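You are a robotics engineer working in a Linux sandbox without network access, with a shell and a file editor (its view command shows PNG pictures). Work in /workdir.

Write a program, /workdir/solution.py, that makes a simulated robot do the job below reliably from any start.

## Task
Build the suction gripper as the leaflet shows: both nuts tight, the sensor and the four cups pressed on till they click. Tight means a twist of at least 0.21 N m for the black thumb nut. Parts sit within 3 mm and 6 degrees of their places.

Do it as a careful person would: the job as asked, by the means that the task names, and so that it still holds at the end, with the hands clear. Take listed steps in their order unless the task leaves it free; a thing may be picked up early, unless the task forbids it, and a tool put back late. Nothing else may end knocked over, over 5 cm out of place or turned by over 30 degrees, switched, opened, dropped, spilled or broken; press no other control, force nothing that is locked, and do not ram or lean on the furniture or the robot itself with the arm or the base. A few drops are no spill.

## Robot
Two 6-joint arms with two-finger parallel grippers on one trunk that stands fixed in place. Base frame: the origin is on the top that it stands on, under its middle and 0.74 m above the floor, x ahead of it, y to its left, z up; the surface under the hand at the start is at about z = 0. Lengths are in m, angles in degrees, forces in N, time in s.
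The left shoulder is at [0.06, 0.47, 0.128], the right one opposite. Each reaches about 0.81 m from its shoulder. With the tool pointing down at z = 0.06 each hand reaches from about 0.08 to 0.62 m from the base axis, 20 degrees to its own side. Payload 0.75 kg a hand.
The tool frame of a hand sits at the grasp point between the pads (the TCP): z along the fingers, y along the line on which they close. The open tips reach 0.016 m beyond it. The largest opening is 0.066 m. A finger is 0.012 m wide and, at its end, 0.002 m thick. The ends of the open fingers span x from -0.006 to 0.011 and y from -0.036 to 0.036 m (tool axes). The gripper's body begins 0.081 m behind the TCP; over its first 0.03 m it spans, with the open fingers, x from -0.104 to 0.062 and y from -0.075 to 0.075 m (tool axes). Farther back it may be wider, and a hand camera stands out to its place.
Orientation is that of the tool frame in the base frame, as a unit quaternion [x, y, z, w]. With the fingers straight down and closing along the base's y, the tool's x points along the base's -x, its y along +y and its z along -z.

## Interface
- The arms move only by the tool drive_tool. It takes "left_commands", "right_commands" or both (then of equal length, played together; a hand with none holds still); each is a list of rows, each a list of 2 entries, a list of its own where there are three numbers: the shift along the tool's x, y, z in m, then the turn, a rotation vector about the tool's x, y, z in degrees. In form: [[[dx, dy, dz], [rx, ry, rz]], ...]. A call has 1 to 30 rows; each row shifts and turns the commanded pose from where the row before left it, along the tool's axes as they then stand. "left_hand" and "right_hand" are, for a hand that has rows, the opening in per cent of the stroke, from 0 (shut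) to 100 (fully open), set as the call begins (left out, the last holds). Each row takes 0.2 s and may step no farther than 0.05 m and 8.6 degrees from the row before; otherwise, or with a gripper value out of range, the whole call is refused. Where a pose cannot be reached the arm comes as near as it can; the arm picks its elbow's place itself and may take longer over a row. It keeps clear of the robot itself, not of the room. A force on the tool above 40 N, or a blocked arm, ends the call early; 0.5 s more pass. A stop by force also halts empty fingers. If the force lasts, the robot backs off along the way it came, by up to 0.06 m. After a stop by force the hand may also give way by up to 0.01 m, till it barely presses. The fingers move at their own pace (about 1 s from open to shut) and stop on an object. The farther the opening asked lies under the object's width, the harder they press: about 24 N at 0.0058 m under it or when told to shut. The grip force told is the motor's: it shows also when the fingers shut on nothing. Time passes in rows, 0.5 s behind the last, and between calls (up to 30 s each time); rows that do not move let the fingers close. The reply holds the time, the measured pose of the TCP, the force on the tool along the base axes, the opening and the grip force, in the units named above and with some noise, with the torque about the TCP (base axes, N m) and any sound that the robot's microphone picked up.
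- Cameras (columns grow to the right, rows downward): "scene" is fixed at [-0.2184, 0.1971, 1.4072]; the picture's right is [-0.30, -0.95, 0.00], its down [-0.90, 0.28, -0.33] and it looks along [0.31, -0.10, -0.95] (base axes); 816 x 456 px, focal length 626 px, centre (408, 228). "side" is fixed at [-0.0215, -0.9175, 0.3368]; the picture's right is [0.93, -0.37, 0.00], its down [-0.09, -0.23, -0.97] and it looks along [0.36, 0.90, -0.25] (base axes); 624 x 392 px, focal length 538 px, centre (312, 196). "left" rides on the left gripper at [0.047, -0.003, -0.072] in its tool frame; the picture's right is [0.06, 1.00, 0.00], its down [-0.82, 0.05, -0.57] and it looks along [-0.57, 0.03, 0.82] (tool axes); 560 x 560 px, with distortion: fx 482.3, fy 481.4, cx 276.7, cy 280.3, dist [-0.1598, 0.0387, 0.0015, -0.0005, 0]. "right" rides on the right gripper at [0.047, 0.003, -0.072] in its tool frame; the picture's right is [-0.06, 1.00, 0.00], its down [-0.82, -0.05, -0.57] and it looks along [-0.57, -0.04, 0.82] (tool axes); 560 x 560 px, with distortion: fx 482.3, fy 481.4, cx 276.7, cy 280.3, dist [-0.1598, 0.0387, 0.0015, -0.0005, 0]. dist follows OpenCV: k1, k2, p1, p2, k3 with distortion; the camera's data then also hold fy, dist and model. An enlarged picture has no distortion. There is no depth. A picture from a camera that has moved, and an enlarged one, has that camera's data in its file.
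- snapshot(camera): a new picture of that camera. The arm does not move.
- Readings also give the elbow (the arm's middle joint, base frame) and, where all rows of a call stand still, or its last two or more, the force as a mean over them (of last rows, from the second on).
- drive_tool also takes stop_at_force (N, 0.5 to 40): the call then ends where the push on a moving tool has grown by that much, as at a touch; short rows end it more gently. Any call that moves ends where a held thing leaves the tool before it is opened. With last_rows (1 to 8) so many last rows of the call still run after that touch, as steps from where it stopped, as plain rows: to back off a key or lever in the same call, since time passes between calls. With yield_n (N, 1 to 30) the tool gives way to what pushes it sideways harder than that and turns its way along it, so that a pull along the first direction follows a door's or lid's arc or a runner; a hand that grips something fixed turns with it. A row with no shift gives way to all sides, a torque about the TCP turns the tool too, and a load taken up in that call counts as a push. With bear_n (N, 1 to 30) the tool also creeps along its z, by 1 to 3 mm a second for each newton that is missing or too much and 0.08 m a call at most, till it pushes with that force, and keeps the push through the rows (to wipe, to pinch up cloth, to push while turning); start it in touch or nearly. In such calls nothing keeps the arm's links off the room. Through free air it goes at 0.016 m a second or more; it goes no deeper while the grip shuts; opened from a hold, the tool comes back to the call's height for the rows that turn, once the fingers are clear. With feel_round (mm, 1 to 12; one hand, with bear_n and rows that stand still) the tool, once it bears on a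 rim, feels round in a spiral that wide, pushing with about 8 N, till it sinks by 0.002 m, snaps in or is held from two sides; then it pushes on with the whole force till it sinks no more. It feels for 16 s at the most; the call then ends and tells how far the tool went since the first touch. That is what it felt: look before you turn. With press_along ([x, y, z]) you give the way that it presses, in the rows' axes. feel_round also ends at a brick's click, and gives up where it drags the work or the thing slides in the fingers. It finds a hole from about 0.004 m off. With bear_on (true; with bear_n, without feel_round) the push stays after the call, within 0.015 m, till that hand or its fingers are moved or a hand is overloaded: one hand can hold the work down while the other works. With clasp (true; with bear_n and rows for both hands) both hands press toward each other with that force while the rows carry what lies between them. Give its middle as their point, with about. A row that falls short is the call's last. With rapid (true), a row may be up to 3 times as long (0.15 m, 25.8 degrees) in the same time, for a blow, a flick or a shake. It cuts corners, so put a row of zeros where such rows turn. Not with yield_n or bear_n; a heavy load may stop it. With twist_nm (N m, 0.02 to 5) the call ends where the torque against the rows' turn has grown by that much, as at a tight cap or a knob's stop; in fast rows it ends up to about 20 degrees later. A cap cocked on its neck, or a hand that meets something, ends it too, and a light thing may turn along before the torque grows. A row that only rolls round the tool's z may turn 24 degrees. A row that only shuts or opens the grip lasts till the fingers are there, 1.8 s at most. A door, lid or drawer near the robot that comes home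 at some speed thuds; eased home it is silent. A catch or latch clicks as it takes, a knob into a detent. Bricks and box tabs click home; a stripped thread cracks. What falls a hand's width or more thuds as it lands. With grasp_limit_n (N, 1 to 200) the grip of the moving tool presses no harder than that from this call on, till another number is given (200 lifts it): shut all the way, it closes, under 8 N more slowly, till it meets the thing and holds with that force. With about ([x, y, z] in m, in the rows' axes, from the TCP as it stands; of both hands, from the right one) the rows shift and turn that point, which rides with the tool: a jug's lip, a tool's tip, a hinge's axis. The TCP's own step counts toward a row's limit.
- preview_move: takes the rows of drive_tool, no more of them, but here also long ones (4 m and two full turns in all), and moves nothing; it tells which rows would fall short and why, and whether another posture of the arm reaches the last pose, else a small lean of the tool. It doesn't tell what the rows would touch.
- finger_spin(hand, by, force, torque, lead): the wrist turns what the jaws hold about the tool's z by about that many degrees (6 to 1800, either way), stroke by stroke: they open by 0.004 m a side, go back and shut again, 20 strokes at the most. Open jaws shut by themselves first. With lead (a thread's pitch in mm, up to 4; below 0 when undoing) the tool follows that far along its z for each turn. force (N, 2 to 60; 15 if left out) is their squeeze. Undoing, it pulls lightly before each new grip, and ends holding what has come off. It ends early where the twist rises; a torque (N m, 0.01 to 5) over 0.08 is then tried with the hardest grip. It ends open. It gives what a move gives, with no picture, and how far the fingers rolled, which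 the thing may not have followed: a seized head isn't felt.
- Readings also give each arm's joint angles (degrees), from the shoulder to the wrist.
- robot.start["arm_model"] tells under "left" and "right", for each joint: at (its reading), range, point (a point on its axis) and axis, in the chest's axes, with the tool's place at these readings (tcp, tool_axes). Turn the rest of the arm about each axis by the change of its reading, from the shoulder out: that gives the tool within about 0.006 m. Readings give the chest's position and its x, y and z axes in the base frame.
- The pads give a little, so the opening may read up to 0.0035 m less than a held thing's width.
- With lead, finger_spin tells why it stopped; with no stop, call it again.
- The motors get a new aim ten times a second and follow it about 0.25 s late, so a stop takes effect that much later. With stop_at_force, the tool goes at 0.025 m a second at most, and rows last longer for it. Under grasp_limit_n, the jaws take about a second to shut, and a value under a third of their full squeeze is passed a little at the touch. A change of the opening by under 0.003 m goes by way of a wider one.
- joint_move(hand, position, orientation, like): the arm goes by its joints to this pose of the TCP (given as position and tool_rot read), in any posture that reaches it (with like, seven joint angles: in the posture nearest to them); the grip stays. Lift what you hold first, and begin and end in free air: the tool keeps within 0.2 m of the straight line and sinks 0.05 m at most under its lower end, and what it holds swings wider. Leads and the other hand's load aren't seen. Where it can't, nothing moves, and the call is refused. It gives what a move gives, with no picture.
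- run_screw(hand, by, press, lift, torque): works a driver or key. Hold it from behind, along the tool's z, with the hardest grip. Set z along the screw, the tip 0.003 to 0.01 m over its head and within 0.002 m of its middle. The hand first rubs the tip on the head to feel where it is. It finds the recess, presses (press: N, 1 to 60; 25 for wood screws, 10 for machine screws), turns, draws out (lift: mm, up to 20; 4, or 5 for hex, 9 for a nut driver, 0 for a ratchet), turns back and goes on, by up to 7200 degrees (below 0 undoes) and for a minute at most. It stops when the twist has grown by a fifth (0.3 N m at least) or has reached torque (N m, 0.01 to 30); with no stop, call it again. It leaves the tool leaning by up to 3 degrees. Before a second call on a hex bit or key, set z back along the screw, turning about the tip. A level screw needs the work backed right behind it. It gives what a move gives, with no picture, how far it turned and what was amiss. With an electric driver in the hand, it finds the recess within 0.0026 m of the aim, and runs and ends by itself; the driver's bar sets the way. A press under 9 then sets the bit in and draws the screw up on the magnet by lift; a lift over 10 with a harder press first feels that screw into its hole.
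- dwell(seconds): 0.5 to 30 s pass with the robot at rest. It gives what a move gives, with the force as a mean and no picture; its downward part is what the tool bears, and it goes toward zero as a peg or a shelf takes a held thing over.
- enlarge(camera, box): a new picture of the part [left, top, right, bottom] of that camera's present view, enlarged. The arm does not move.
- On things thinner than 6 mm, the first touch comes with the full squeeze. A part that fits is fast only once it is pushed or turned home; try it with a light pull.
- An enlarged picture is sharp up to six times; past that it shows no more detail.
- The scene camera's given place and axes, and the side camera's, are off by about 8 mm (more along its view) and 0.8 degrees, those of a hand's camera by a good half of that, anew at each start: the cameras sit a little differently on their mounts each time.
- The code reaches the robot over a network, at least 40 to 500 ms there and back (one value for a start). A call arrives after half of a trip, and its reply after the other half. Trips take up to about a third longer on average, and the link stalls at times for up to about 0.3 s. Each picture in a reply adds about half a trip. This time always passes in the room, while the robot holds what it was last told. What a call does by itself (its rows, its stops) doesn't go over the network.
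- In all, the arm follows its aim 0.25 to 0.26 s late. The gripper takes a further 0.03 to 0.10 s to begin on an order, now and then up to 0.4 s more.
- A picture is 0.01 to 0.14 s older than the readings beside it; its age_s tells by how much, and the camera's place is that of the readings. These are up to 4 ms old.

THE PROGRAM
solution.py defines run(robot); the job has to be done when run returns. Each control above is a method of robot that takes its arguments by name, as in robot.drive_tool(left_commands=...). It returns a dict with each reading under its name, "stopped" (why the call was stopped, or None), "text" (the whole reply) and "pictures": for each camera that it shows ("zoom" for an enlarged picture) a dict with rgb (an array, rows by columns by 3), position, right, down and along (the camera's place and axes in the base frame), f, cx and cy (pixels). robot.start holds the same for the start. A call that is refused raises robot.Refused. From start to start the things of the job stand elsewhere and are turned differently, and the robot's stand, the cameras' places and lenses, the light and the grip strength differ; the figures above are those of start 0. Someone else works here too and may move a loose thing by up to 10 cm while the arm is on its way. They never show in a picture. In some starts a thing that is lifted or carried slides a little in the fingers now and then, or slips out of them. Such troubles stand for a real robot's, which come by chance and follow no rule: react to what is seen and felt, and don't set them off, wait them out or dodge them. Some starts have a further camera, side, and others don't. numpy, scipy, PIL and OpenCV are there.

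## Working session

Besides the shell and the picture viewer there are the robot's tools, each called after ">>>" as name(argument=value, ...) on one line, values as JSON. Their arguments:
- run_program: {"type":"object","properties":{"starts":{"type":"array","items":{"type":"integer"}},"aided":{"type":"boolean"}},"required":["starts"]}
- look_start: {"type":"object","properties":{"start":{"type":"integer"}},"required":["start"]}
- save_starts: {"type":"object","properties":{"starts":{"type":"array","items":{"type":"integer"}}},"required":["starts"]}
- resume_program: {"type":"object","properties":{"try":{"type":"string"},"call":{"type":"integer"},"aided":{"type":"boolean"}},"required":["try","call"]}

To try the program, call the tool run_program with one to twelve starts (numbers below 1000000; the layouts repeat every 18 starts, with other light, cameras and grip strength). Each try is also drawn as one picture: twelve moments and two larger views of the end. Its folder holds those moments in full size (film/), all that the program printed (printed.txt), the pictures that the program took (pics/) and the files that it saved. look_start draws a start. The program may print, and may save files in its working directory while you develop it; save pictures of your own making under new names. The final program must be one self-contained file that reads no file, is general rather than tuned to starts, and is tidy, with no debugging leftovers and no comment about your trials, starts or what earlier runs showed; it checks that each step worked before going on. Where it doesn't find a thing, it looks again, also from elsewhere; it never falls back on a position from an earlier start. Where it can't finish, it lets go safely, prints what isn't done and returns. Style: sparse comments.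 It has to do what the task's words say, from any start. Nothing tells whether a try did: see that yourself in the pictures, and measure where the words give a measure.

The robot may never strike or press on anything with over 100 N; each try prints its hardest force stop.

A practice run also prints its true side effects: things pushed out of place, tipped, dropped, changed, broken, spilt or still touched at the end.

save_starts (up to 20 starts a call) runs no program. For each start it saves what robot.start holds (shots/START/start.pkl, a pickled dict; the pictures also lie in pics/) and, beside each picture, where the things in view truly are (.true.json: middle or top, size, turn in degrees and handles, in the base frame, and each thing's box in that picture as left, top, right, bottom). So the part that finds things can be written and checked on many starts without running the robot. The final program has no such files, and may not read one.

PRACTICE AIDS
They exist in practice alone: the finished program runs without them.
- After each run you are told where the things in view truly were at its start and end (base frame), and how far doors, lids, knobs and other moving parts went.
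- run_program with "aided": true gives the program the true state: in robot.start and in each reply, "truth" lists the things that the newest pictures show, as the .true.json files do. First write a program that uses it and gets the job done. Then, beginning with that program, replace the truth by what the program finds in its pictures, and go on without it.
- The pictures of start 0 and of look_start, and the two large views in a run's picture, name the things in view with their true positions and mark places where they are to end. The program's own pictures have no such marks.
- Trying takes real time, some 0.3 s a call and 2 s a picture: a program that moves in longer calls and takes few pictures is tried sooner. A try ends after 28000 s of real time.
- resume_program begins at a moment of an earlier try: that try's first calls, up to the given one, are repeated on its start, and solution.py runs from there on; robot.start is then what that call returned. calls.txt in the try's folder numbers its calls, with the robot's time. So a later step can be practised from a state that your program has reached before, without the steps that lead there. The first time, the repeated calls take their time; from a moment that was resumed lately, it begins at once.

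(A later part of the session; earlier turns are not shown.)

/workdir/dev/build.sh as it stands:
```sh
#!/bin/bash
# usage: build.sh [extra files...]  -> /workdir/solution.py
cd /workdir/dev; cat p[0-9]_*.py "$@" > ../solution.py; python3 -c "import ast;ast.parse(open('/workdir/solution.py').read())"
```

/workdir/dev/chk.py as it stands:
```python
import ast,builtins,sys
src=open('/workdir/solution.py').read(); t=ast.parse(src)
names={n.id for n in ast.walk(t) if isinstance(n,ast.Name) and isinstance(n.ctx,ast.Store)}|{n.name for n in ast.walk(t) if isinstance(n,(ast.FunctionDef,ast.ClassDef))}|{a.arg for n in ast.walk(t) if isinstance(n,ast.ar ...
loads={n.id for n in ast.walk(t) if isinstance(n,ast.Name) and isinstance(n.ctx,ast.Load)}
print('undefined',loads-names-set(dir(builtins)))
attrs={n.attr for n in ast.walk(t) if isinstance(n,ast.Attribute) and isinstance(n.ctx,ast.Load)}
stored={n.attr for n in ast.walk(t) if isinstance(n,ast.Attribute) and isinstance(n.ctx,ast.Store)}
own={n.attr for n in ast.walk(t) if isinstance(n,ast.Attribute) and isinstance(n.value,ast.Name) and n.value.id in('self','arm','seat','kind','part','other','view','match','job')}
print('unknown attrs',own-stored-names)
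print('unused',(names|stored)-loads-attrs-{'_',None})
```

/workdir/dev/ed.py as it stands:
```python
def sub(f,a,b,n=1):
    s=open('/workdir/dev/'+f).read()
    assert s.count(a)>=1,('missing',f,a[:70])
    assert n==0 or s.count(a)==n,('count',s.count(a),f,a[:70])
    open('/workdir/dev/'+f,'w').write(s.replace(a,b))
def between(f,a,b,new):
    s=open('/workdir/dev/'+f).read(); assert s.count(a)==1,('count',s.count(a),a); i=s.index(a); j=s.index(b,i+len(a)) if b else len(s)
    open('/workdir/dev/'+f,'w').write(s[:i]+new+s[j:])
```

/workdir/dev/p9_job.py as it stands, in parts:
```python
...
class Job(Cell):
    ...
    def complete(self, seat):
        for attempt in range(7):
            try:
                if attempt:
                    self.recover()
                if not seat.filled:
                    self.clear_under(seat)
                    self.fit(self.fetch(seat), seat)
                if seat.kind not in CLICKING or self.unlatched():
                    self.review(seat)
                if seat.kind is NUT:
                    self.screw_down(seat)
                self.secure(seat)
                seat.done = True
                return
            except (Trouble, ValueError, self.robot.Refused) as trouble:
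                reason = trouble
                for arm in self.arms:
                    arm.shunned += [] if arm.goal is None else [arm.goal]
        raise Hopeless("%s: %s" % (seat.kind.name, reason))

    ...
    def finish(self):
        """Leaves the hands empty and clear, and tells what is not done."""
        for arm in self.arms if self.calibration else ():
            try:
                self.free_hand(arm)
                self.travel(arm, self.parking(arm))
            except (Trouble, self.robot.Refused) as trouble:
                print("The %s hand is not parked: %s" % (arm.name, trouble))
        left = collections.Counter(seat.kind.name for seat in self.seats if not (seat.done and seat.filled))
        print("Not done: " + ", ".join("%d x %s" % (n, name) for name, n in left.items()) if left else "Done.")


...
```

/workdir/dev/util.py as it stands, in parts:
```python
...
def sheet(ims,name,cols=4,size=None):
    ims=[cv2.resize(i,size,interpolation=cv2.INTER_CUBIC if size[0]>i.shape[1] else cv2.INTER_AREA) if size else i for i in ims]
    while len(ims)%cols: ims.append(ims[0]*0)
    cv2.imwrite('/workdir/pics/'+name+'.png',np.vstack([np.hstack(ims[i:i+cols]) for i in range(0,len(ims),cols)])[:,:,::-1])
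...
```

View /workdir/pics/a.png

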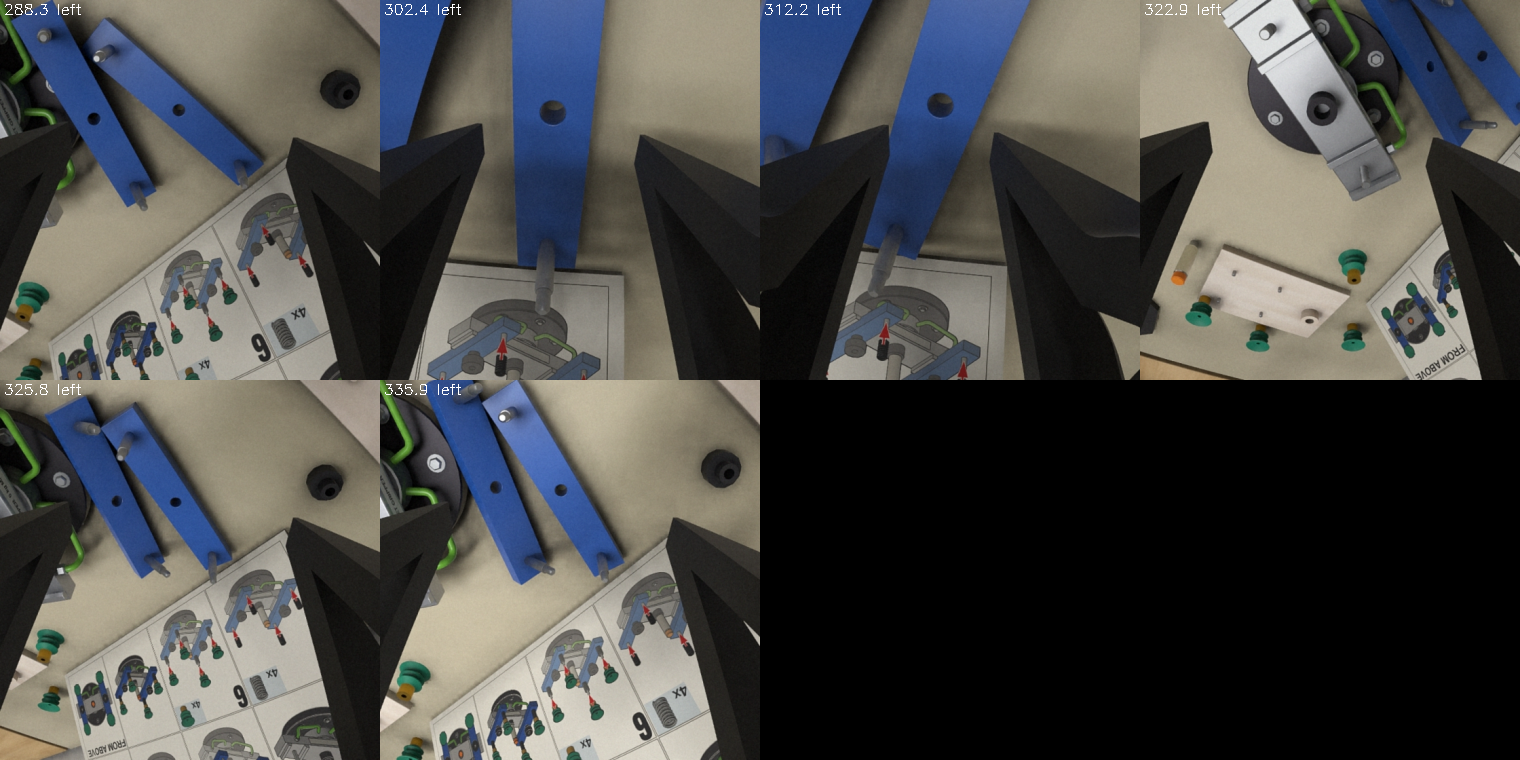

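```bash
cd /workdir/dev; python3 - <<'EOF'
from ed import *
sub('p9_job.py',"            except (Trouble, self.robot.Refused) as trouble:\n                print(","            except (Trouble, ValueError, self.robot.Refused) as trouble:\n                print(")
EOF
./build.sh; python3 chk.py; cat p0_head.py; echo ---; grep -n "#" ../solution.py | grep -v -- "-----"; echo ---; grep -n "print\|open(\|pickle\|truth\|import" ../solution.py; wc -l ../solution.py; cp ../solution.py ../solution_tidy_033.py.bak; md5sum ../solution.py; python3 -c "print([(s,s%18) for s in range(213,225)])"
```

```text
undefined set()
unknown attrs set()
unused {'__init__', '__add__', 'sums'}
"""Builds the suction gripper of the leaflet: cross arms, thumb nuts, sensor, springs, cups.

Parts are found in the scene camera, measured in the hand cameras by fitting edge models, and moved
with a friction- and sag-compensated joint model that the same pictures keep calibrated.
"""
import collections
import functools
import itertools

import cv2
import numpy as np
from scipy import spatial
from scipy.spatial.transform import Rotation

MM = 0.001
DEG = np.pi / 180
Y, Z = np.eye(3)[1:]
---
390:# The sensor and the cups are fitted with the camera seeing their side, a spring with it looking down the bore.
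406:# The gripper's rail, camera, motor and wrist as boxes in the tool's frame.
614:        # Leave a wrong local fit along the directions that the picture pins least.
717:# Joint offsets, sag under the arm's weight, and the set of the base and of the gripper.
977:        # The picture is newer than the readings; its stated place tells how far the arm has crept since.
1398:    # Each coil of a lying spring looks like its end: the coils bear it out, but do not tell how far along it lies.
---
6:import collections
7:import functools
8:import itertools
10:import cv2
11:import numpy as np
12:from scipy import spatial
13:from scipy.spatial.transform import Rotation
1379:            evidence = np.where(footprint(apply(T, model.skin)), 0, evidence)
1383:def footprint(points):
1424:                evidence[footprint(cast(eye, apply(T, HOLDER)))] = 0
1434:                clear[footprint(cast(eye, apply(part.T, outline)))] = 0
1674:            evidence[footprint(apply(T, model.skin))] = 0
2202:                print("The %s hand is not parked: %s" % (arm.name, trouble))
2204:        print("Not done: " + ", ".join("%d x %s" % (n, name) for name, n in left.items()) if left else "Done.")
2212:        print("Stopped:", trouble)
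2213 ../solution.py
ef4597aec4d724f71defb96f030e06b8  ../solution.py
[(213, 15), (214, 16), (215, 17), (216, 0), (217, 1), (218, 2), (219, 3), (220, 4), (221, 5), (222, 6), (223, 7), (224, 8)]
```

```bash
cd /workdir/dev; python3 - <<'EOF'
from ed import *
between('p0_head.py','Parts are found in the scene camera','"""','''The body is found in the scene camera and the parts in the hand cameras, by fitting edge models. The arms
move by a joint model that allows for friction and sag, and that pictures of the body keep calibrated.
''')
EOF
./build.sh; python3 chk.py; head -7 ../solution.py; sed -n 386,404p ../solution.py; mkdir -p ../keep; mv ../solution_tidy_033.py.bak ../keep/; cp ../solution.py ../keep/solution_tidy_033.py.bak; md5sum ../solution.py
```

```text
undefined set()
unknown attrs set()
unused {'__init__', '__add__', 'sums'}
"""Builds the suction gripper of the leaflet: cross arms, thumb nuts, sensor, springs, cups.

The body is found in the scene camera and the parts in the hand cameras, by fitting edge models. The arms
move by a joint model that allows for friction and sag, and that pictures of the body keep calibrated.
"""
import collections
import functools
NUT = Kind("thumb nut", turned_model(1.2, [(8.1, 0), (8.1, 10), (14.75, 10), (14.75, 22)], [0, 2, 3], [(4.3, 0), (4.3, 22)]),
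           "dark", (0, 22), [0, 56, 90, 180],
           grips(29.5, 12, [0], (0.5, 0, 9)) + grips(29.5, 14.5, [a for a in FROM_TOP if a])
           + grips(29.5, 13.5, FROM_BOTTOM + [-110, -90, -75, 75, 90, 110]), 11, [(6, 2)], (0, 1))
# The sensor and the cups are fitted with the camera seeing their side, a spring with it looking down the bore.
SENSOR = Kind("sensor", turned_model(1.5, [(6, 0), (6, 12.5), (8.85, 12.5), (8.85, 57.7), (8.4, 60.1), (8.4, 67.7)],
                                     [0, 2, 3, 4, 5]),
              "orange", (60, 68), [0, 90, 180], grips(18, 47, [*FROM_TOP, -90, 90]) + grips(18, 24, FROM_BOTTOM),
              12, [(6, 3.5), (14, 8)], (20, 31))
SPRING = Kind("spring", spring_model(), "dark", (0, 28), [0, 90],
              grips(15, 19, FROM_TOP) + grips(15, 14, (-90, -75, 75, 90)), 39, [(6, 3.5), (18, 14)], (-28, 13), two_ended=True)
CUP = Kind("cup", turned_model(1.4, [(8.95, 0), (8.95, 11.8), (15.7, 17.7), (12, 22), (15.5, 26.4), (12, 30), (20, 37)],
                               [0, 1, 2, 4, 6], [(3.2, 0)]),
           "green", (14, 37), [0, 73, 180],
           grips(40, 36.5, [*FROM_TOP, -75, 75], (4, 0, 9.5)) + grips(18, 4.5, FROM_BOTTOM),
           10, [(6, 3.5), (12, 6)], (22, 45))
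KINDS, CLICKING = (CROSS_ARM, CUP, SENSOR, NUT, SPRING), (SENSOR, CUP)

FINGER_EDGES = np.array([(17.3, 21.2, -25), (9.75, 0.1, 17.2), (-0.5, -0.1, 16.55), (-19.35, 5.2, -35)])
45285449e95aa52d0a64fbe71d2f7344  ../solution.py
```

>>> run_program(starts=[213,214,215,216,217,218,219,220,221,222,223,224])

```text
start 213: the program ran to its end; ended at 1471 s after 724 calls; force stops 0; side effects: none; picture: runs/033_start213/film.png
truly, at the start (base frame, m): gripper body middle [0.2, -0.041, 0.044], turned 41.0 degrees; blue cross arm middle [0.236, 0.126, 0.028], turned -100.0 degrees; blue cross arm middle [0.151, 0.258, 0.028], turned -2.0 degrees; stem spring middle [0.356, 0.291, 0.026], turned 58.0 degrees; stem spring middle [0.349, -0.038, 0.014], turned 94.0 degrees; stem spring middle [0.371, 0.23, 0.026], turned 26.0 degrees; stem spring middle [0.282, 0.21, 0.026], turned -134.0 degrees; black thumb nut middle [0.497, 0.271, 0.011], turned 17.0 degrees; black thumb nut middle [0.311, 0.409, 0.011], turned -62.0 degrees; green suction cup middle [0.21, -0.296, 0.031], turned -67.0 degrees; green suction cup middle [0.404, -0.144, 0.019], turned -76.0 degrees; green suction cup middle [0.366, -0.283, 0.031], turned 105.0 degrees; green suction cup middle [0.312, -0.398, 0.019], turned 161.0 degrees; sheet sensor middle [0.412, -0.089, 0.034], turned -170.0 degrees; leaflet middle [0.547, -0.014, 0.133], turned -88.0 degrees; cup board middle [0.267, -0.256, 0.013], turned -91.0 degrees
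truly, at the end (base frame, m): gripper body middle [0.201, -0.042, 0.044], turned 38.0 degrees; blue cross arm middle [0.146, -0.086, 0.088], turned 38.0 degrees; blue cross arm middle [0.257, 0.001, 0.088], turned 38.0 degrees; stem spring middle [0.104, -0.032, 0.09], turned -172.0 degrees; stem spring middle [0.215, 0.055, 0.09], turned 76.0 degrees; stem spring middle [0.299, -0.052, 0.09], turned -166.0 degrees; stem spring middle [0.189, -0.14, 0.09], turned 15.0 degrees; black thumb nut middle [0.146, -0.085, 0.087], turned -146.0 degrees; black thumb nut middle [0.257, 0.001, 0.087], turned -162.0 degrees; green suction cup middle [0.188, -0.14, 0.124], turned -164.0 degrees; green suction cup middle [0.104, -0.033, 0.124], turned -9.0 degrees; green suction cup middle [0.214, 0.054, 0.124], turned -172.0 degrees; green suction cup middle [0.299, -0.053, 0.124], turned 139.0 degrees; sheet sensor middle [0.201, -0.042, 0.096], turned -149.0 degrees; spring board middle [0.307, 0.265, 0.012], turned -76.0 degrees; cup board middle [0.268, -0.256, 0.013], turned -91.0 degrees
Done.

start 214: the program ran to its end; ended at 1699 s after 780 calls; force stops 0; side effects: none; picture: runs/033_start214/film.png
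truly, at the start (base frame, m): gripper body middle [0.238, -0.038, 0.044], turned -82.0 degrees; blue cross arm middle [0.272, 0.145, 0.028], turned 81.0 degrees; blue cross arm middle [0.32, 0.205, 0.028], turned -91.0 degrees; stem spring middle [0.429, 0.287, 0.014], turned -76.0 degrees; stem spring middle [0.222, 0.296, 0.014], turned -132.0 degrees; stem spring middle [0.264, 0.237, 0.007], turned 177.0 degrees; stem spring middle [0.374, 0.086, 0.014], turned -40.0 degrees; black thumb nut middle [0.344, 0.412, 0.011], turned 117.0 degrees; black thumb nut middle [0.488, 0.311, 0.011], turned -13.0 degrees; green suction cup middle [0.392, 0.014, 0.019], turned -132.0 degrees; green suction cup middle [0.193, -0.331, 0.019], turned -108.0 degrees; green suction cup middle [0.276, -0.403, 0.019], turned -153.0 degrees; green suction cup middle [0.412, -0.314, 0.031], turned 76.0 degrees; sheet sensor middle [0.436, -0.097, 0.034], turned -91.0 degrees; cup board middle [0.34, -0.247, 0.013], turned -95.0 degrees; leaflet middle [0.564, -0.025, 0.133], turned -90.0 degrees
truly, at the end (base frame, m): gripper body middle [0.238, -0.038, 0.044], turned -82.0 degrees; blue cross arm middle [0.228, 0.031, 0.088], turned -82.0 degrees; blue cross arm middle [0.248, -0.107, 0.088], turned -82.0 degrees; stem spring middle [0.161, 0.021, 0.09], turned 76.0 degrees; stem spring middle [0.315, -0.097, 0.09], turned -47.0 degrees; stem spring middle [0.18, -0.116, 0.09], turned 17.0 degrees; black thumb nut middle [0.228, 0.031, 0.087], turned -13.0 degrees; black thumb nut middle [0.248, -0.107, 0.087], turned 129.0 degrees; green suction cup middle [0.161, 0.022, 0.124], turned -154.0 degrees; green suction cup middle [0.181, -0.116, 0.124], turned 36.0 degrees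; green suction cup middle [0.316, -0.097, 0.124], turned 22.0 degrees; green suction cup middle [0.296, 0.04, 0.124], turned -83.0 degrees; sheet sensor middle [0.238, -0.038, 0.096], turned -66.0 degrees; spring board middle [0.325, 0.31, 0.012], turned -90.0 degrees; cup board middle [0.34, -0.247, 0.013], turned -95.0 degrees
Done.

start 215: the program ran to its end; ended at 1753 s after 803 calls; force stops 0; side effects: none; picture: runs/033_start215/film.png
truly, at the start (base frame, m): gripper body middle [0.33, -0.021, 0.044], turned -27.0 degrees; blue cross arm middle [0.207, 0.134, 0.028], turned -91.0 degrees; blue cross arm middle [0.52, 0.319, 0.028], turned -37.0 degrees; stem spring middle [0.215, 0.385, 0.014], turned 140.0 degrees; stem spring middle [0.403, 0.267, 0.026], turned 29.0 degrees; stem spring middle [0.295, 0.189, 0.007], turned -9.0 degrees; stem spring middle [0.278, 0.381, 0.014], turned 131.0 degrees; black thumb nut middle [0.185, 0.187, 0.011], turned -15.0 degrees; black thumb nut middle [0.27, 0.253, 0.023], turned -6.0 degrees; green suction cup middle [0.268, -0.241, 0.031], turned 70.0 degrees; green suction cup middle [0.185, -0.279, 0.031], turned 71.0 degrees; green suction cup middle [0.339, -0.321, 0.019], turned 24.0 degrees; green suction cup middle [0.304, -0.389, 0.019], turned 4.0 degrees; sheet sensor middle [0.17, -0.115, 0.034], turned -53.0 degrees; spring board middle [0.323, 0.256, 0.012], turned -99.0 degrees; cup board middle [0.279, -0.229, 0.013], turned -95.0 degrees
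truly, at the end (base frame, m): gripper body middle [0.33, -0.02, 0.044], turned -25.0 degrees; blue cross arm middle [0.267, 0.01, 0.088], turned -26.0 degrees; blue cross arm middle [0.393, -0.05, 0.088], turned 155.0 degrees; stem spring middle [0.421, 0.012, 0.09], turned -106.0 degrees; stem spring middle [0.239, -0.051, 0.09], turned -168.0 degrees; stem spring middle [0.296, 0.071, 0.09], turned 115.0 degrees; stem spring middle [0.364, -0.112, 0.09], turned -63.0 degrees; black thumb nut middle [0.393, -0.05, 0.087], turned 46.0 degrees; black thumb nut middle [0.267, 0.01, 0.087], turned 129.0 degrees; green suction cup middle [0.297, 0.071, 0.124], turned 147.0 degrees; green suction cup middle [0.364, -0.112, 0.124], turned -44.0 degrees; green suction cup middle [0.422, 0.011, 0.124], turned -166.0 degrees; green suction cup middle [0.238, -0.051, 0.124], turned 159.0 degrees; sheet sensor middle [0.33, -0.02, 0.096], turned 42.0 degrees; spring board middle [0.323, 0.256, 0.012], turned -99.0 degrees; cup board middle [0.279, -0.229, 0.013], turned -95.0 degrees
Done.

start 216: the program ran to its end; ended at 2208 s after 814 calls; force stops 0; side effects: none; picture: runs/033_start216/film.png
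truly, at the start (base frame, m): gripper body middle [0.291, 0.017, 0.044], turned -5.0 degrees; blue cross arm middle [0.229, 0.131, 0.028], turned -89.0 degrees; blue cross arm middle [0.363, 0.213, 0.028], turned -86.0 degrees; stem spring middle [0.43, 0.412, 0.014], turned 62.0 degrees; stem spring middle [0.456, 0.326, 0.014], turned -109.0 degrees; stem spring middle [0.259, 0.279, 0.026], turned 18.0 degrees; stem spring middle [0.184, 0.314, 0.014], turned 28.0 degrees; black thumb nut middle [0.491, 0.257, 0.011], turned 106.0 degrees; black thumb nut middle [0.38, 0.431, 0.011], turned -101.0 degrees; green suction cup middle [0.305, -0.306, 0.031], turned -120.0 degrees; green suction cup middle [0.234, -0.39, 0.019], turned -124.0 degrees; green suction cup middle [0.408, -0.435, 0.019], turned -173.0 degrees; green suction cup middle [0.353, -0.231, 0.031], turned -77.0 degrees; sheet sensor middle [0.379, -0.119, 0.034], turned -78.0 degrees; leaflet middle [0.541, -0.052, 0.133], turned -89.0 degrees; spring board middle [0.324, 0.327, 0.012], turned -93.0 degrees
truly, at the end (base frame, m): gripper body middle [0.296, 0.011, 0.044], turned -6.0 degrees; blue cross arm middle [0.227, 0.019, 0.088], turned 174.0 degrees; blue cross arm middle [0.366, 0.005, 0.088], turned -6.0 degrees; stem spring middle [0.359, -0.062, 0.09], turned -163.0 degrees; stem spring middle [0.221, -0.048, 0.09], turned 19.0 degrees; stem spring middle [0.372, 0.072, 0.09], turned 120.0 degrees; stem spring middle [0.233, 0.087, 0.09], turned -98.0 degrees; black thumb nut middle [0.227, 0.018, 0.087], turned -39.0 degrees; black thumb nut middle [0.366, 0.004, 0.087], turned 71.0 degrees; green suction cup middle [0.359, -0.063, 0.124], turned 111.0 degrees; green suction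 cup middle [0.372, 0.072, 0.124], turned -114.0 degrees; green suction cup middle [0.22, -0.049, 0.124], turned -30.0 degrees; green suction cup middle [0.234, 0.086, 0.124], turned 8.0 degrees; sheet sensor middle [0.296, 0.011, 0.096], turned -130.0 degrees; spring board middle [0.324, 0.327, 0.012], turned -93.0 degrees; cup board middle [0.323, -0.295, 0.013], turned -92.0 degrees
Done.

start 217: the program ran to its end; ended at 2592 s after 964 calls; force stops 1, the hardest at 40 N; side effects: none; picture: runs/033_start217/film.png
truly, at the start (base frame, m): gripper body middle [0.309, -0.051, 0.044], turned 139.0 degrees; blue cross arm middle [0.117, 0.187, 0.028], turned 180.0 degrees; blue cross arm middle [0.255, 0.178, 0.028], turned 82.0 degrees; stem spring middle [0.443, 0.126, 0.014], turned -177.0 degrees; stem spring middle [0.351, 0.379, 0.014], turned 103.0 degrees; stem spring middle [0.229, 0.393, 0.007], turned 179.0 degrees; stem spring middle [0.453, 0.229, 0.014], turned 94.0 degrees; black thumb nut middle [0.479, 0.336, 0.011], turned 53.0 degrees; black thumb nut middle [0.23, 0.423, 0.011], turned -64.0 degrees; green suction cup middle [0.237, -0.38, 0.019], turned 159.0 degrees; green suction cup middle [0.385, -0.408, 0.019], turned -100.0 degrees; green suction cup middle [0.166, -0.29, 0.019], turned -102.0 degrees; green suction cup middle [0.208, -0.22, 0.019], turned 84.0 degrees; sheet sensor middle [0.216, -0.325, 0.034], turned -144.0 degrees; cup board middle [0.33, -0.27, 0.013], turned -90.0 degrees; leaflet middle [0.564, -0.025, 0.133], turned -90.0 degrees
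truly, at the end (base frame, m): gripper body middle [0.31, -0.049, 0.044], turned 140.0 degrees; blue cross arm middle [0.256, -0.003, 0.088], turned -41.0 degrees; blue cross arm middle [0.364, -0.094, 0.088], turned 140.0 degrees; stem spring middle [0.409, -0.042, 0.09], turned 99.0 degrees; stem spring middle [0.213, -0.055, 0.09], turned -5.0 degrees; stem spring middle [0.301, 0.048, 0.09], turned -112.0 degrees; stem spring middle [0.32, -0.145, 0.09], turned -86.0 degrees; black thumb nut middle [0.363, -0.094, 0.087], turned 113.0 degrees; black thumb nut middle [0.257, -0.003, 0.087], turned -7.0 degrees; green suction cup middle [0.212, -0.055, 0.124], turned -92.0 degrees; green suction cup middle [0.32, -0.146, 0.124], turned -34.0 degrees; green suction cup middle [0.408, -0.042, 0.124], turned 67.0 degrees; green suction cup middle [0.301, 0.048, 0.124], turned 148.0 degrees; sheet sensor middle [0.31, -0.049, 0.096], turned 84.0 degrees; spring board middle [0.31, 0.308, 0.012], turned -91.0 degrees; cup board middle [0.33, -0.27, 0.013], turned -90.0 degrees
Done.

start 218: the program ran to its end; ended at 1809 s after 781 calls; force stops 0; side effects: none; picture: runs/033_start218/film.png
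truly, at the start (base frame, m): gripper body middle [0.303, -0.018, 0.044], turned -92.0 degrees; blue cross arm middle [0.287, 0.137, 0.028], turned -99.0 degrees; blue cross arm middle [0.251, 0.198, 0.028], turned -91.0 degrees; stem spring middle [0.156, 0.146, 0.014], turned 29.0 degrees; stem spring middle [0.165, 0.317, 0.014], turned 144.0 degrees; stem spring middle [0.172, 0.35, 0.014], turned 73.0 degrees; stem spring middle [0.36, 0.398, 0.007], turned -13.0 degrees; black thumb nut middle [0.432, 0.289, 0.014], turned -87.0 degrees; black thumb nut middle [0.285, 0.354, 0.024], turned 165.0 degrees; green suction cup middle [0.271, -0.39, 0.019], turned -33.0 degrees; green suction cup middle [0.393, -0.281, 0.019], turned -123.0 degrees; green suction cup middle [0.352, -0.188, 0.019], turned 10.0 degrees; green suction cup middle [0.141, -0.144, 0.019], turned 150.0 degrees; sheet sensor middle [0.14, -0.299, 0.034], turned -13.0 degrees; cup board middle [0.278, -0.264, 0.013], turned -94.0 degrees; leaflet middle [0.507, -0.008, 0.133], turned -90.0 degrees
truly, at the end (base frame, m): gripper body middle [0.304, -0.017, 0.044], turned -92.0 degrees; blue cross arm middle [0.307, 0.053, 0.088], turned -92.0 degrees; blue cross arm middle [0.302, -0.087, 0.088], turned 89.0 degrees; stem spring middle [0.37, -0.088, 0.09], turned 53.0 degrees; stem spring middle [0.234, -0.085, 0.09], turned -10.0 degrees; stem spring middle [0.375, 0.05, 0.09], turned -175.0 degrees; black thumb nut middle [0.306, 0.053, 0.087], turned 136.0 degrees; black thumb nut middle [0.302, -0.087, 0.087], turned -95.0 degrees; green suction cup middle [0.37, -0.088, 0.124], turned 116.0 degrees; green suction cup middle [0.234, -0.086, 0.124], turned 174.0 degrees; green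 suction cup middle [0.239, 0.055, 0.124], turned -114.0 degrees; green suction cup middle [0.375, 0.051, 0.124], turned 147.0 degrees; sheet sensor middle [0.304, -0.017, 0.096], turned 91.0 degrees; spring board middle [0.329, 0.324, 0.012], turned -103.0 degrees; cup board middle [0.278, -0.264, 0.013], turned -94.0 degrees
Done.

start 219: the program ran to its end; ended at 2134 s after 860 calls; force stops 0; side effects: none; picture: runs/033_start219/film.png
truly, at the start (base frame, m): gripper body middle [0.247, 0.03, 0.044], turned 148.0 degrees; blue cross arm middle [0.413, 0.015, 0.028], turned -3.0 degrees; blue cross arm middle [0.32, 0.205, 0.028], turned -91.0 degrees; stem spring middle [0.43, 0.427, 0.014], turned -80.0 degrees; stem spring middle [0.177, 0.193, 0.014], turned 53.0 degrees; stem spring middle [0.279, 0.428, 0.014], turned -158.0 degrees; stem spring middle [0.294, 0.319, 0.026], turned 58.0 degrees; black thumb nut middle [0.439, 0.229, 0.011], turned -150.0 degrees; black thumb nut middle [0.185, 0.267, 0.011], turned 126.0 degrees; green suction cup middle [0.474, -0.317, 0.019], turned -72.0 degrees; green suction cup middle [0.391, -0.17, 0.019], turned -14.0 degrees; green suction cup middle [0.335, -0.394, 0.019], turned -131.0 degrees; green suction cup middle [0.228, -0.344, 0.031], turned -103.0 degrees; sheet sensor middle [0.185, -0.241, 0.034], turned -40.0 degrees; spring board middle [0.366, 0.318, 0.012], turned -82.0 degrees; leaflet middle [0.554, -0.037, 0.133], turned -90.0 degrees
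truly, at the end (base frame, m): gripper body middle [0.248, 0.028, 0.044], turned 153.0 degrees; blue cross arm middle [0.185, 0.059, 0.088], turned 154.0 degrees; blue cross arm middle [0.31, -0.004, 0.088], turned 153.0 degrees; stem spring middle [0.155, -0.001, 0.09], turned 115.0 degrees; stem spring middle [0.215, 0.12, 0.09], turned -141.0 degrees; stem spring middle [0.278, -0.065, 0.09], turned 42.0 degrees; stem spring middle [0.34, 0.056, 0.09], turned -179.0 degrees; black thumb nut middle [0.185, 0.059, 0.087], turned -159.0 degrees; black thumb nut middle [0.31, -0.004, 0.087], turned 49.0 degrees; green suction cup middle [0.216, 0.12, 0.124], turned -159.0 degrees; green suction cup middle [0.279, -0.065, 0.124], turned 127.0 degrees; green suction cup middle [0.34, 0.057, 0.124], turned -143.0 degrees; green suction cup middle [0.155, -0.002, 0.124], turned -174.0 degrees; sheet sensor middle [0.248, 0.028, 0.096], turned 67.0 degrees; spring board middle [0.366, 0.318, 0.012], turned -82.0 degrees; cup board middle [0.319, -0.297, 0.013], turned -93.0 degrees
Done.

start 220: the program ran to its end; ended at 1740 s after 795 calls; force stops 0; side effects: none; picture: runs/033_start220/film.png
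truly, at the start (base frame, m): gripper body middle [0.268, -0.017, 0.044], turned 90.0 degrees; blue cross arm middle [0.044, 0.114, 0.028], turned 78.0 degrees; blue cross arm middle [0.196, 0.222, 0.028], turned -122.0 degrees; stem spring middle [0.257, 0.42, 0.026], turned -56.0 degrees; stem spring middle [0.314, 0.447, 0.014], turned 95.0 degrees; stem spring middle [0.216, 0.34, 0.026], turned -113.0 degrees; stem spring middle [0.318, 0.155, 0.014], turned 179.0 degrees; black thumb nut middle [0.414, 0.379, 0.011], turned 150.0 degrees; black thumb nut middle [0.37, 0.472, 0.011], turned -115.0 degrees; green suction cup middle [0.137, -0.029, 0.019], turned 113.0 degrees; green suction cup middle [0.292, -0.181, 0.031], turned 18.0 degrees; green suction cup middle [0.158, -0.102, 0.019], turned 87.0 degrees; green suction cup middle [0.374, -0.164, 0.031], turned 39.0 degrees; sheet sensor middle [0.314, -0.313, 0.034], turned -87.0 degrees; leaflet middle [0.518, -0.002, 0.133], turned -91.0 degrees; cup board middle [0.28, -0.22, 0.013], turned -90.0 degrees
truly, at the end (base frame, m): gripper body middle [0.269, -0.015, 0.044], turned 91.0 degrees; blue cross arm middle [0.268, 0.055, 0.088], turned -89.0 degrees; blue cross arm middle [0.269, -0.085, 0.087], turned 91.0 degrees; stem spring middle [0.2, 0.053, 0.09], turned 127.0 degrees; stem spring middle [0.201, -0.086, 0.09], turned -131.0 degrees; stem spring middle [0.335, 0.056, 0.09], turned -7.0 degrees; stem spring middle [0.337, -0.084, 0.09], turned -151.0 degrees; black thumb nut middle [0.268, 0.055, 0.087], turned 78.0 degrees; black thumb nut middle [0.27, -0.085, 0.087], turned -116.0 degrees; green suction cup middle [0.2, 0.053, 0.124], turned 114.0 degrees; green suction cup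 middle [0.337, -0.084, 0.124], turned -56.0 degrees; green suction cup middle [0.336, 0.056, 0.124], turned -137.0 degrees; green suction cup middle [0.201, -0.086, 0.124], turned 159.0 degrees; sheet sensor middle [0.269, -0.015, 0.096], turned -162.0 degrees; spring board middle [0.279, 0.366, 0.012], turned -93.0 degrees; cup board middle [0.28, -0.22, 0.013], turned -90.0 degrees
Done.

start 221: the program ran to its end; ended at 1613 s after 557 calls; force stops 0; side effects: none; picture: runs/033_start221/film.png
truly, at the start (base frame, m): gripper body middle [0.275, 0.075, 0.044], turned -90.0 degrees; blue cross arm middle [0.059, 0.196, 0.028], turned 85.0 degrees; blue cross arm middle [0.389, 0.103, 0.028], turned 170.0 degrees; stem spring middle [0.382, 0.281, 0.014], turned -135.0 degrees; stem spring middle [0.295, 0.48, 0.014], turned 30.0 degrees; stem spring middle [0.309, 0.321, 0.014], turned -83.0 degrees; stem spring middle [0.472, 0.335, 0.014], turned -11.0 degrees; black thumb nut middle [0.351, 0.36, 0.023], turned -176.0 degrees; black thumb nut middle [0.177, 0.36, 0.011], turned 58.0 degrees; green suction cup middle [0.302, -0.239, 0.019], turned 154.0 degrees; green suction cup middle [0.161, -0.02, 0.019], turned 129.0 degrees; green suction cup middle [0.158, -0.184, 0.031], turned 126.0 degrees; green suction cup middle [0.227, -0.295, 0.019], turned -164.0 degrees; sheet sensor middle [0.238, -0.179, 0.046], turned -113.0 degrees; cup board middle [0.242, -0.163, 0.013], turned -81.0 degrees; leaflet middle [0.545, 0.071, 0.133], turned -92.0 degrees
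truly, at the end (base frame, m): gripper body middle [0.276, 0.076, 0.044], turned -89.0 degrees; blue cross arm middle [0.275, 0.146, 0.088], turned 90.0 degrees; blue cross arm middle [0.278, 0.006, 0.088], turned 91.0 degrees; stem spring middle [0.382, 0.281, 0.014], turned -135.0 degrees; stem spring middle [0.295, 0.48, 0.014], turned 30.0 degrees; stem spring middle [0.309, 0.321, 0.014], turned -83.0 degrees; stem spring middle [0.472, 0.335, 0.014], turned -11.0 degrees; black thumb nut middle [0.277, 0.006, 0.087], turned 162.0 degrees; black thumb nut middle [0.281, 0.146, 0.093], turned -54.0 degrees; green suction cup middle [0.302, -0.239, 0.019], turned 154.0 degrees; green suction cup middle [0.132, 0.055, 0.015], turned 158.0 degrees; green suction cup middle [0.158, -0.184, 0.031], turned 126.0 degrees; green suction cup middle [0.227, -0.295, 0.019], turned -164.0 degrees; sheet sensor middle [0.238, -0.179, 0.046], turned -113.0 degrees; spring board middle [0.309, 0.407, 0.012], turned -89.0 degrees; cup board middle [0.242, -0.163, 0.013], turned -81.0 degrees
Stopped: no thumb nut is to be found
Not done: 1 x thumb nut, 1 x sensor, 4 x spring, 4 x cup

start 222: the program ran to its end; ended at 1474 s after 654 calls; force stops 0; side effects: none; picture: runs/033_start222/film.png
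truly, at the start (base frame, m): gripper body middle [0.257, 0.071, 0.044], turned -87.0 degrees; blue cross arm middle [0.317, 0.251, 0.028], turned -86.0 degrees; blue cross arm middle [0.322, 0.317, 0.028], turned -86.0 degrees; stem spring middle [0.434, 0.272, 0.014], turned -102.0 degrees; stem spring middle [0.279, 0.199, 0.014], turned 165.0 degrees; stem spring middle [0.494, 0.398, 0.014], turned -138.0 degrees; stem spring middle [0.394, 0.071, 0.014], turned 100.0 degrees; black thumb nut middle [0.192, 0.323, 0.011], turned 83.0 degrees; black thumb nut middle [0.168, 0.253, 0.011], turned 51.0 degrees; green suction cup middle [0.186, -0.123, 0.019], turned -85.0 degrees; green suction cup middle [0.395, -0.017, 0.019], turned -82.0 degrees; green suction cup middle [0.394, -0.137, 0.031], turned -17.0 degrees; green suction cup middle [0.164, -0.252, 0.019], turned -51.0 degrees; sheet sensor middle [0.264, -0.176, 0.046], turned 113.0 degrees; cup board middle [0.29, -0.192, 0.013], turned -95.0 degrees; leaflet middle [0.564, 0.075, 0.133], turned -90.0 degrees
truly, at the end (base frame, m): gripper body middle [0.257, 0.068, 0.044], turned -86.0 degrees; blue cross arm middle [0.261, -0.001, 0.087], turned 94.0 degrees; blue cross arm middle [0.252, 0.138, 0.088], turned -86.0 degrees; stem spring middle [0.329, 0.004, 0.09], turned -139.0 degrees; stem spring middle [0.184, 0.135, 0.09], turned -36.0 degrees; stem spring middle [0.319, 0.143, 0.09], turned -120.0 degrees; black thumb nut middle [0.252, 0.138, 0.087], turned 7.0 degrees; black thumb nut middle [0.261, -0.001, 0.087], turned 133.0 degrees; green suction cup middle [0.184, 0.134, 0.124], turned -81.0 degrees; green suction cup middle [0.32, 0.143, 0.124], turned -107.0 degrees; green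 suction cup middle [0.194, -0.006, 0.124], turned 3.0 degrees; green suction cup middle [0.329, 0.004, 0.124], turned 74.0 degrees; sheet sensor middle [0.257, 0.068, 0.096], turned 43.0 degrees; spring board middle [0.325, 0.41, 0.012], turned -90.0 degrees; cup board middle [0.29, -0.192, 0.013], turned -95.0 degrees
Done.

start 223: the program ran to its end; ended at 2051 s after 787 calls; force stops 0; side effects: none; picture: runs/033_start223/film.png
truly, at the start (base frame, m): gripper body middle [0.307, 0.001, 0.044], turned 80.0 degrees; blue cross arm middle [0.376, 0.187, 0.028], turned -103.0 degrees; blue cross arm middle [0.394, 0.256, 0.028], turned -91.0 degrees; stem spring middle [0.531, 0.277, 0.014], turned -2.0 degrees; stem spring middle [0.252, 0.234, 0.014], turned -68.0 degrees; stem spring middle [0.459, 0.433, 0.014], turned 72.0 degrees; stem spring middle [0.45, 0.124, 0.014], turned -165.0 degrees; black thumb nut middle [0.252, 0.443, 0.011], turned -168.0 degrees; black thumb nut middle [0.516, 0.359, 0.011], turned 177.0 degrees; green suction cup middle [0.179, -0.157, 0.019], turned 7.0 degrees; green suction cup middle [0.235, -0.352, 0.019], turned -75.0 degrees; green suction cup middle [0.198, -0.219, 0.031], turned -59.0 degrees; green suction cup middle [0.168, -0.302, 0.019], turned -152.0 degrees; sheet sensor middle [0.255, -0.15, 0.046], turned -73.0 degrees; cup board middle [0.294, -0.211, 0.013], turned -89.0 degrees; leaflet middle [0.592, 0.039, 0.133], turned -90.0 degrees
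truly, at the end (base frame, m): gripper body middle [0.308, 0.001, 0.044], turned 80.0 degrees; blue cross arm middle [0.295, -0.068, 0.088], turned 80.0 degrees; blue cross arm middle [0.32, 0.069, 0.088], turned -100.0 degrees; stem spring middle [0.362, -0.078, 0.09], turned 59.0 degrees; stem spring middle [0.228, -0.057, 0.09], turned 120.0 degrees; stem spring middle [0.387, 0.058, 0.09], turned 100.0 degrees; stem spring middle [0.254, 0.081, 0.09], turned -99.0 degrees; black thumb nut middle [0.296, -0.068, 0.087], turned -110.0 degrees; black thumb nut middle [0.319, 0.07, 0.087], turned 153.0 degrees; green suction cup middle [0.387, 0.058, 0.124], turned 26.0 degrees; green suction cup middle [0.228, -0.056, 0.124], turned -108.0 degrees; green suction cup middle [0.253, 0.081, 0.124], turned 7.0 degrees; green suction cup middle [0.362, -0.079, 0.124], turned -27.0 degrees; sheet sensor middle [0.308, 0.001, 0.096], turned 39.0 degrees; spring board middle [0.375, 0.36, 0.012], turned -90.0 degrees; cup board middle [0.294, -0.211, 0.013], turned -89.0 degrees
Done.

start 224: the program ran to its end; ended at 1690 s after 765 calls; force stops 0; side effects: none; picture: runs/033_start224/film.png
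truly, at the start (base frame, m): gripper body middle [0.263, -0.091, 0.044], turned -1.0 degrees; blue cross arm middle [0.333, 0.154, 0.028], turned 93.0 degrees; blue cross arm middle [0.146, 0.122, 0.028], turned 166.0 degrees; stem spring middle [0.25, 0.072, 0.014], turned -121.0 degrees; stem spring middle [0.216, 0.064, 0.014], turned -12.0 degrees; stem spring middle [0.438, 0.347, 0.014], turned -97.0 degrees; stem spring middle [0.455, 0.403, 0.014], turned -29.0 degrees; black thumb nut middle [0.242, 0.429, 0.011], turned -23.0 degrees; black thumb nut middle [0.379, 0.216, 0.011], turned 27.0 degrees; green suction cup middle [0.341, 0.059, 0.019], turned -101.0 degrees; green suction cup middle [0.472, -0.314, 0.019], turned 48.0 degrees; green suction cup middle [0.421, 0.021, 0.019], turned 57.0 degrees; green suction cup middle [0.131, -0.313, 0.019], turned -79.0 degrees; sheet sensor middle [0.396, -0.368, 0.034], turned -69.0 degrees; spring board middle [0.325, 0.31, 0.012], turned -90.0 degrees; leaflet middle [0.563, -0.027, 0.133], turned -90.0 degrees
truly, at the end (base frame, m): gripper body middle [0.266, -0.084, 0.044], turned -1.0 degrees; blue cross arm middle [0.196, -0.084, 0.088], turned -1.0 degrees; blue cross arm middle [0.336, -0.086, 0.088], turned 179.0 degrees; stem spring middle [0.335, -0.155, 0.09], turned 170.0 degrees; stem spring middle [0.336, -0.019, 0.09], turned 52.0 degrees; stem spring middle [0.197, -0.017, 0.09], turned 34.0 degrees; stem spring middle [0.195, -0.152, 0.09], turned -177.0 degrees; black thumb nut middle [0.336, -0.085, 0.087], turned 23.0 degrees; black thumb nut middle [0.196, -0.084, 0.087], turned -123.0 degrees; green suction cup middle [0.197, -0.016, 0.124], turned -116.0 degrees; green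 suction cup middle [0.195, -0.152, 0.124], turned 2.0 degrees; green suction cup middle [0.337, -0.018, 0.124], turned 41.0 degrees; green suction cup middle [0.335, -0.154, 0.124], turned 24.0 degrees; sheet sensor middle [0.266, -0.084, 0.096], turned -131.0 degrees; spring board middle [0.325, 0.31, 0.012], turned -90.0 degrees; cup board middle [0.245, -0.292, 0.013], turned -64.0 degrees
Done.
```

```bash
cd /workdir/runs; grep -v "drive_tool$\|snapshot$\|joint_move$" 033_start221/calls.txt | head -20; echo; grep -v "drive_tool$\|snapshot$\|joint_move$" 033_start217/calls.txt | head; ls 033_start221/pics/*.png | sed 's/.*\///;s/.png//' | sort -n | tr '\n' ' '; ls 033_start221
```

```text
000_left 000_right 000_scene 000_side 003_scene 006_left 009_left 012_left 015_left 020_right 023_right 026_right 029_right 032_right 034_right 037_right 042_left 044_left 047_left 049_left 052_left 056_left 061_right 064_right 066_right 069_right 074_left 078_right 081_right 086_left 091_left 096_right 099_right 103_left 106_left 118_left 120_left 132_left 140_left 150_right 154_left 157_left 164_left 166_left 170_left 176_left 182_left 193_left 201_left 204_left 206_left 214_left 216_left 219_left 229_left 236_right 238_right 251_right 264_right 273_right 285_right 293_right 304_right 314_right 324_right 342_right 344_right 349_left 351_left 358_left 361_left 368_left 370_left 377_left 381_left 384_left 389_left 394_left 401_left 403_left 405_left 408_left 411_left 415_left 417_left 420_left 423_left 427_right 429_right 431_right 434_right 436_right 438_right 442_left 444_left 446_left 449_left 451_left 454_left 459_right 461_right 464_right 466_right 468_right 470_right 474_left 476_left 479_left 481_left 484_left 486_left 488_left 490_left 494_right 496_right 498_right 500_right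 502_right 505_right 507_right 509_right 511_right 513_right 517_left 519_left 521_left 523_left 527_left 530_left 532_left 534_left 538_right 540_right 542_right 545_right 547_right 550_right 554_left 557_left 559_left 561_left 563_left 565_left 568_left 570_left 574_left 576_left 580_right 583_right 586_right 590_left 592_left 594_left 596_left 599_left 603_right 605_right calls.txt
film
film.png
pics
printed.txt
solution.py
```

View /workdir/runs/033_start221/film.png

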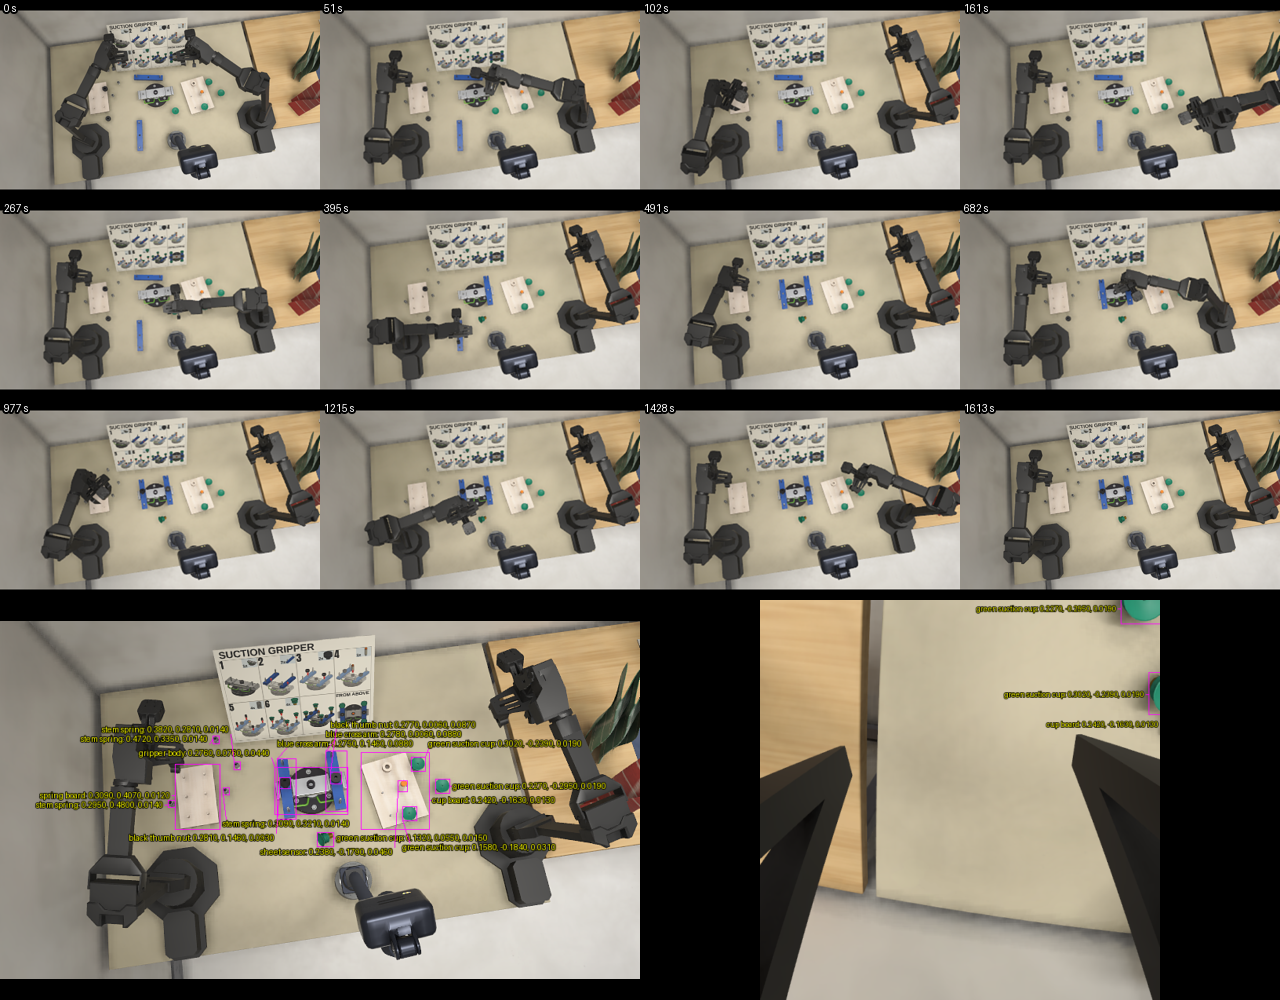

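```bash
cd /workdir/dev; cat > sp.py <<'EOF'
# sp.py run cols size names...
import sys,cv2,numpy as np
from PIL import Image
from util import sheet
run,cols,size=sys.argv[1],int(sys.argv[2]),int(sys.argv[3]); ims=[]
for n in sys.argv[4:]:
    im=cv2.resize(np.array(Image.open(f'/workdir/runs/{run}/pics/{n}.png').convert('RGB')),(size,size),interpolation=cv2.INTER_AREA); cv2.putText(im,n,(3,14),0,0.5,(255,0,0),1); ims.append(im)
sheet(ims,'a',cols)
EOF
python3 sp.py 033_start221 4 400 358_left 361_left 368_left 370_left 377_left 381_left 384_left 389_left 394_left 401_left 403_left 405_left; awk '$1>=325 && $1<=385 {printf "%s:%s%s ", $1,$2,substr($4,1,1)}' ../runs/033_start221/calls.txt
```

```text
325:838.8d 326:839.2s 327:848.3d 328:848.8s 329:850.9d 330:852.8d 331:855.2d 332:856.4d 333:857.9d 334:861.1d 335:861.6s 336:870.5d 337:872.9d 338:873.3s 339:876.3d 340:878.3d 341:878.7s 342:882.1d 343:883.3d 344:885.7d 345:893.5d 346:893.9s 347:896.9j 348:899.0d 349:901.2d 350:903.2d 351:903.6s 352:906.8d 353:909.2d 354:912.0d 355:915.2d 356:921.8d 357:922.2s 358:927.1d 359:927.5s 360:934.7d 361:935.2s 362:943.5d 363:944.6d 364:945.0s 365:953.1d 366:955.2d 367:955.7s 368:957.8d 369:959.0d 370:964.0d 371:964.4s 372:968.9d 373:969.3s 374:977.1d 375:977.5s 376:987.4d 377:990.9d 378:991.4s 379:1001.1d 380:1002.4j 381:1005.7d 382:1006.2s 383:1015.5d 384:1015.9s 385:1026.0d 
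```

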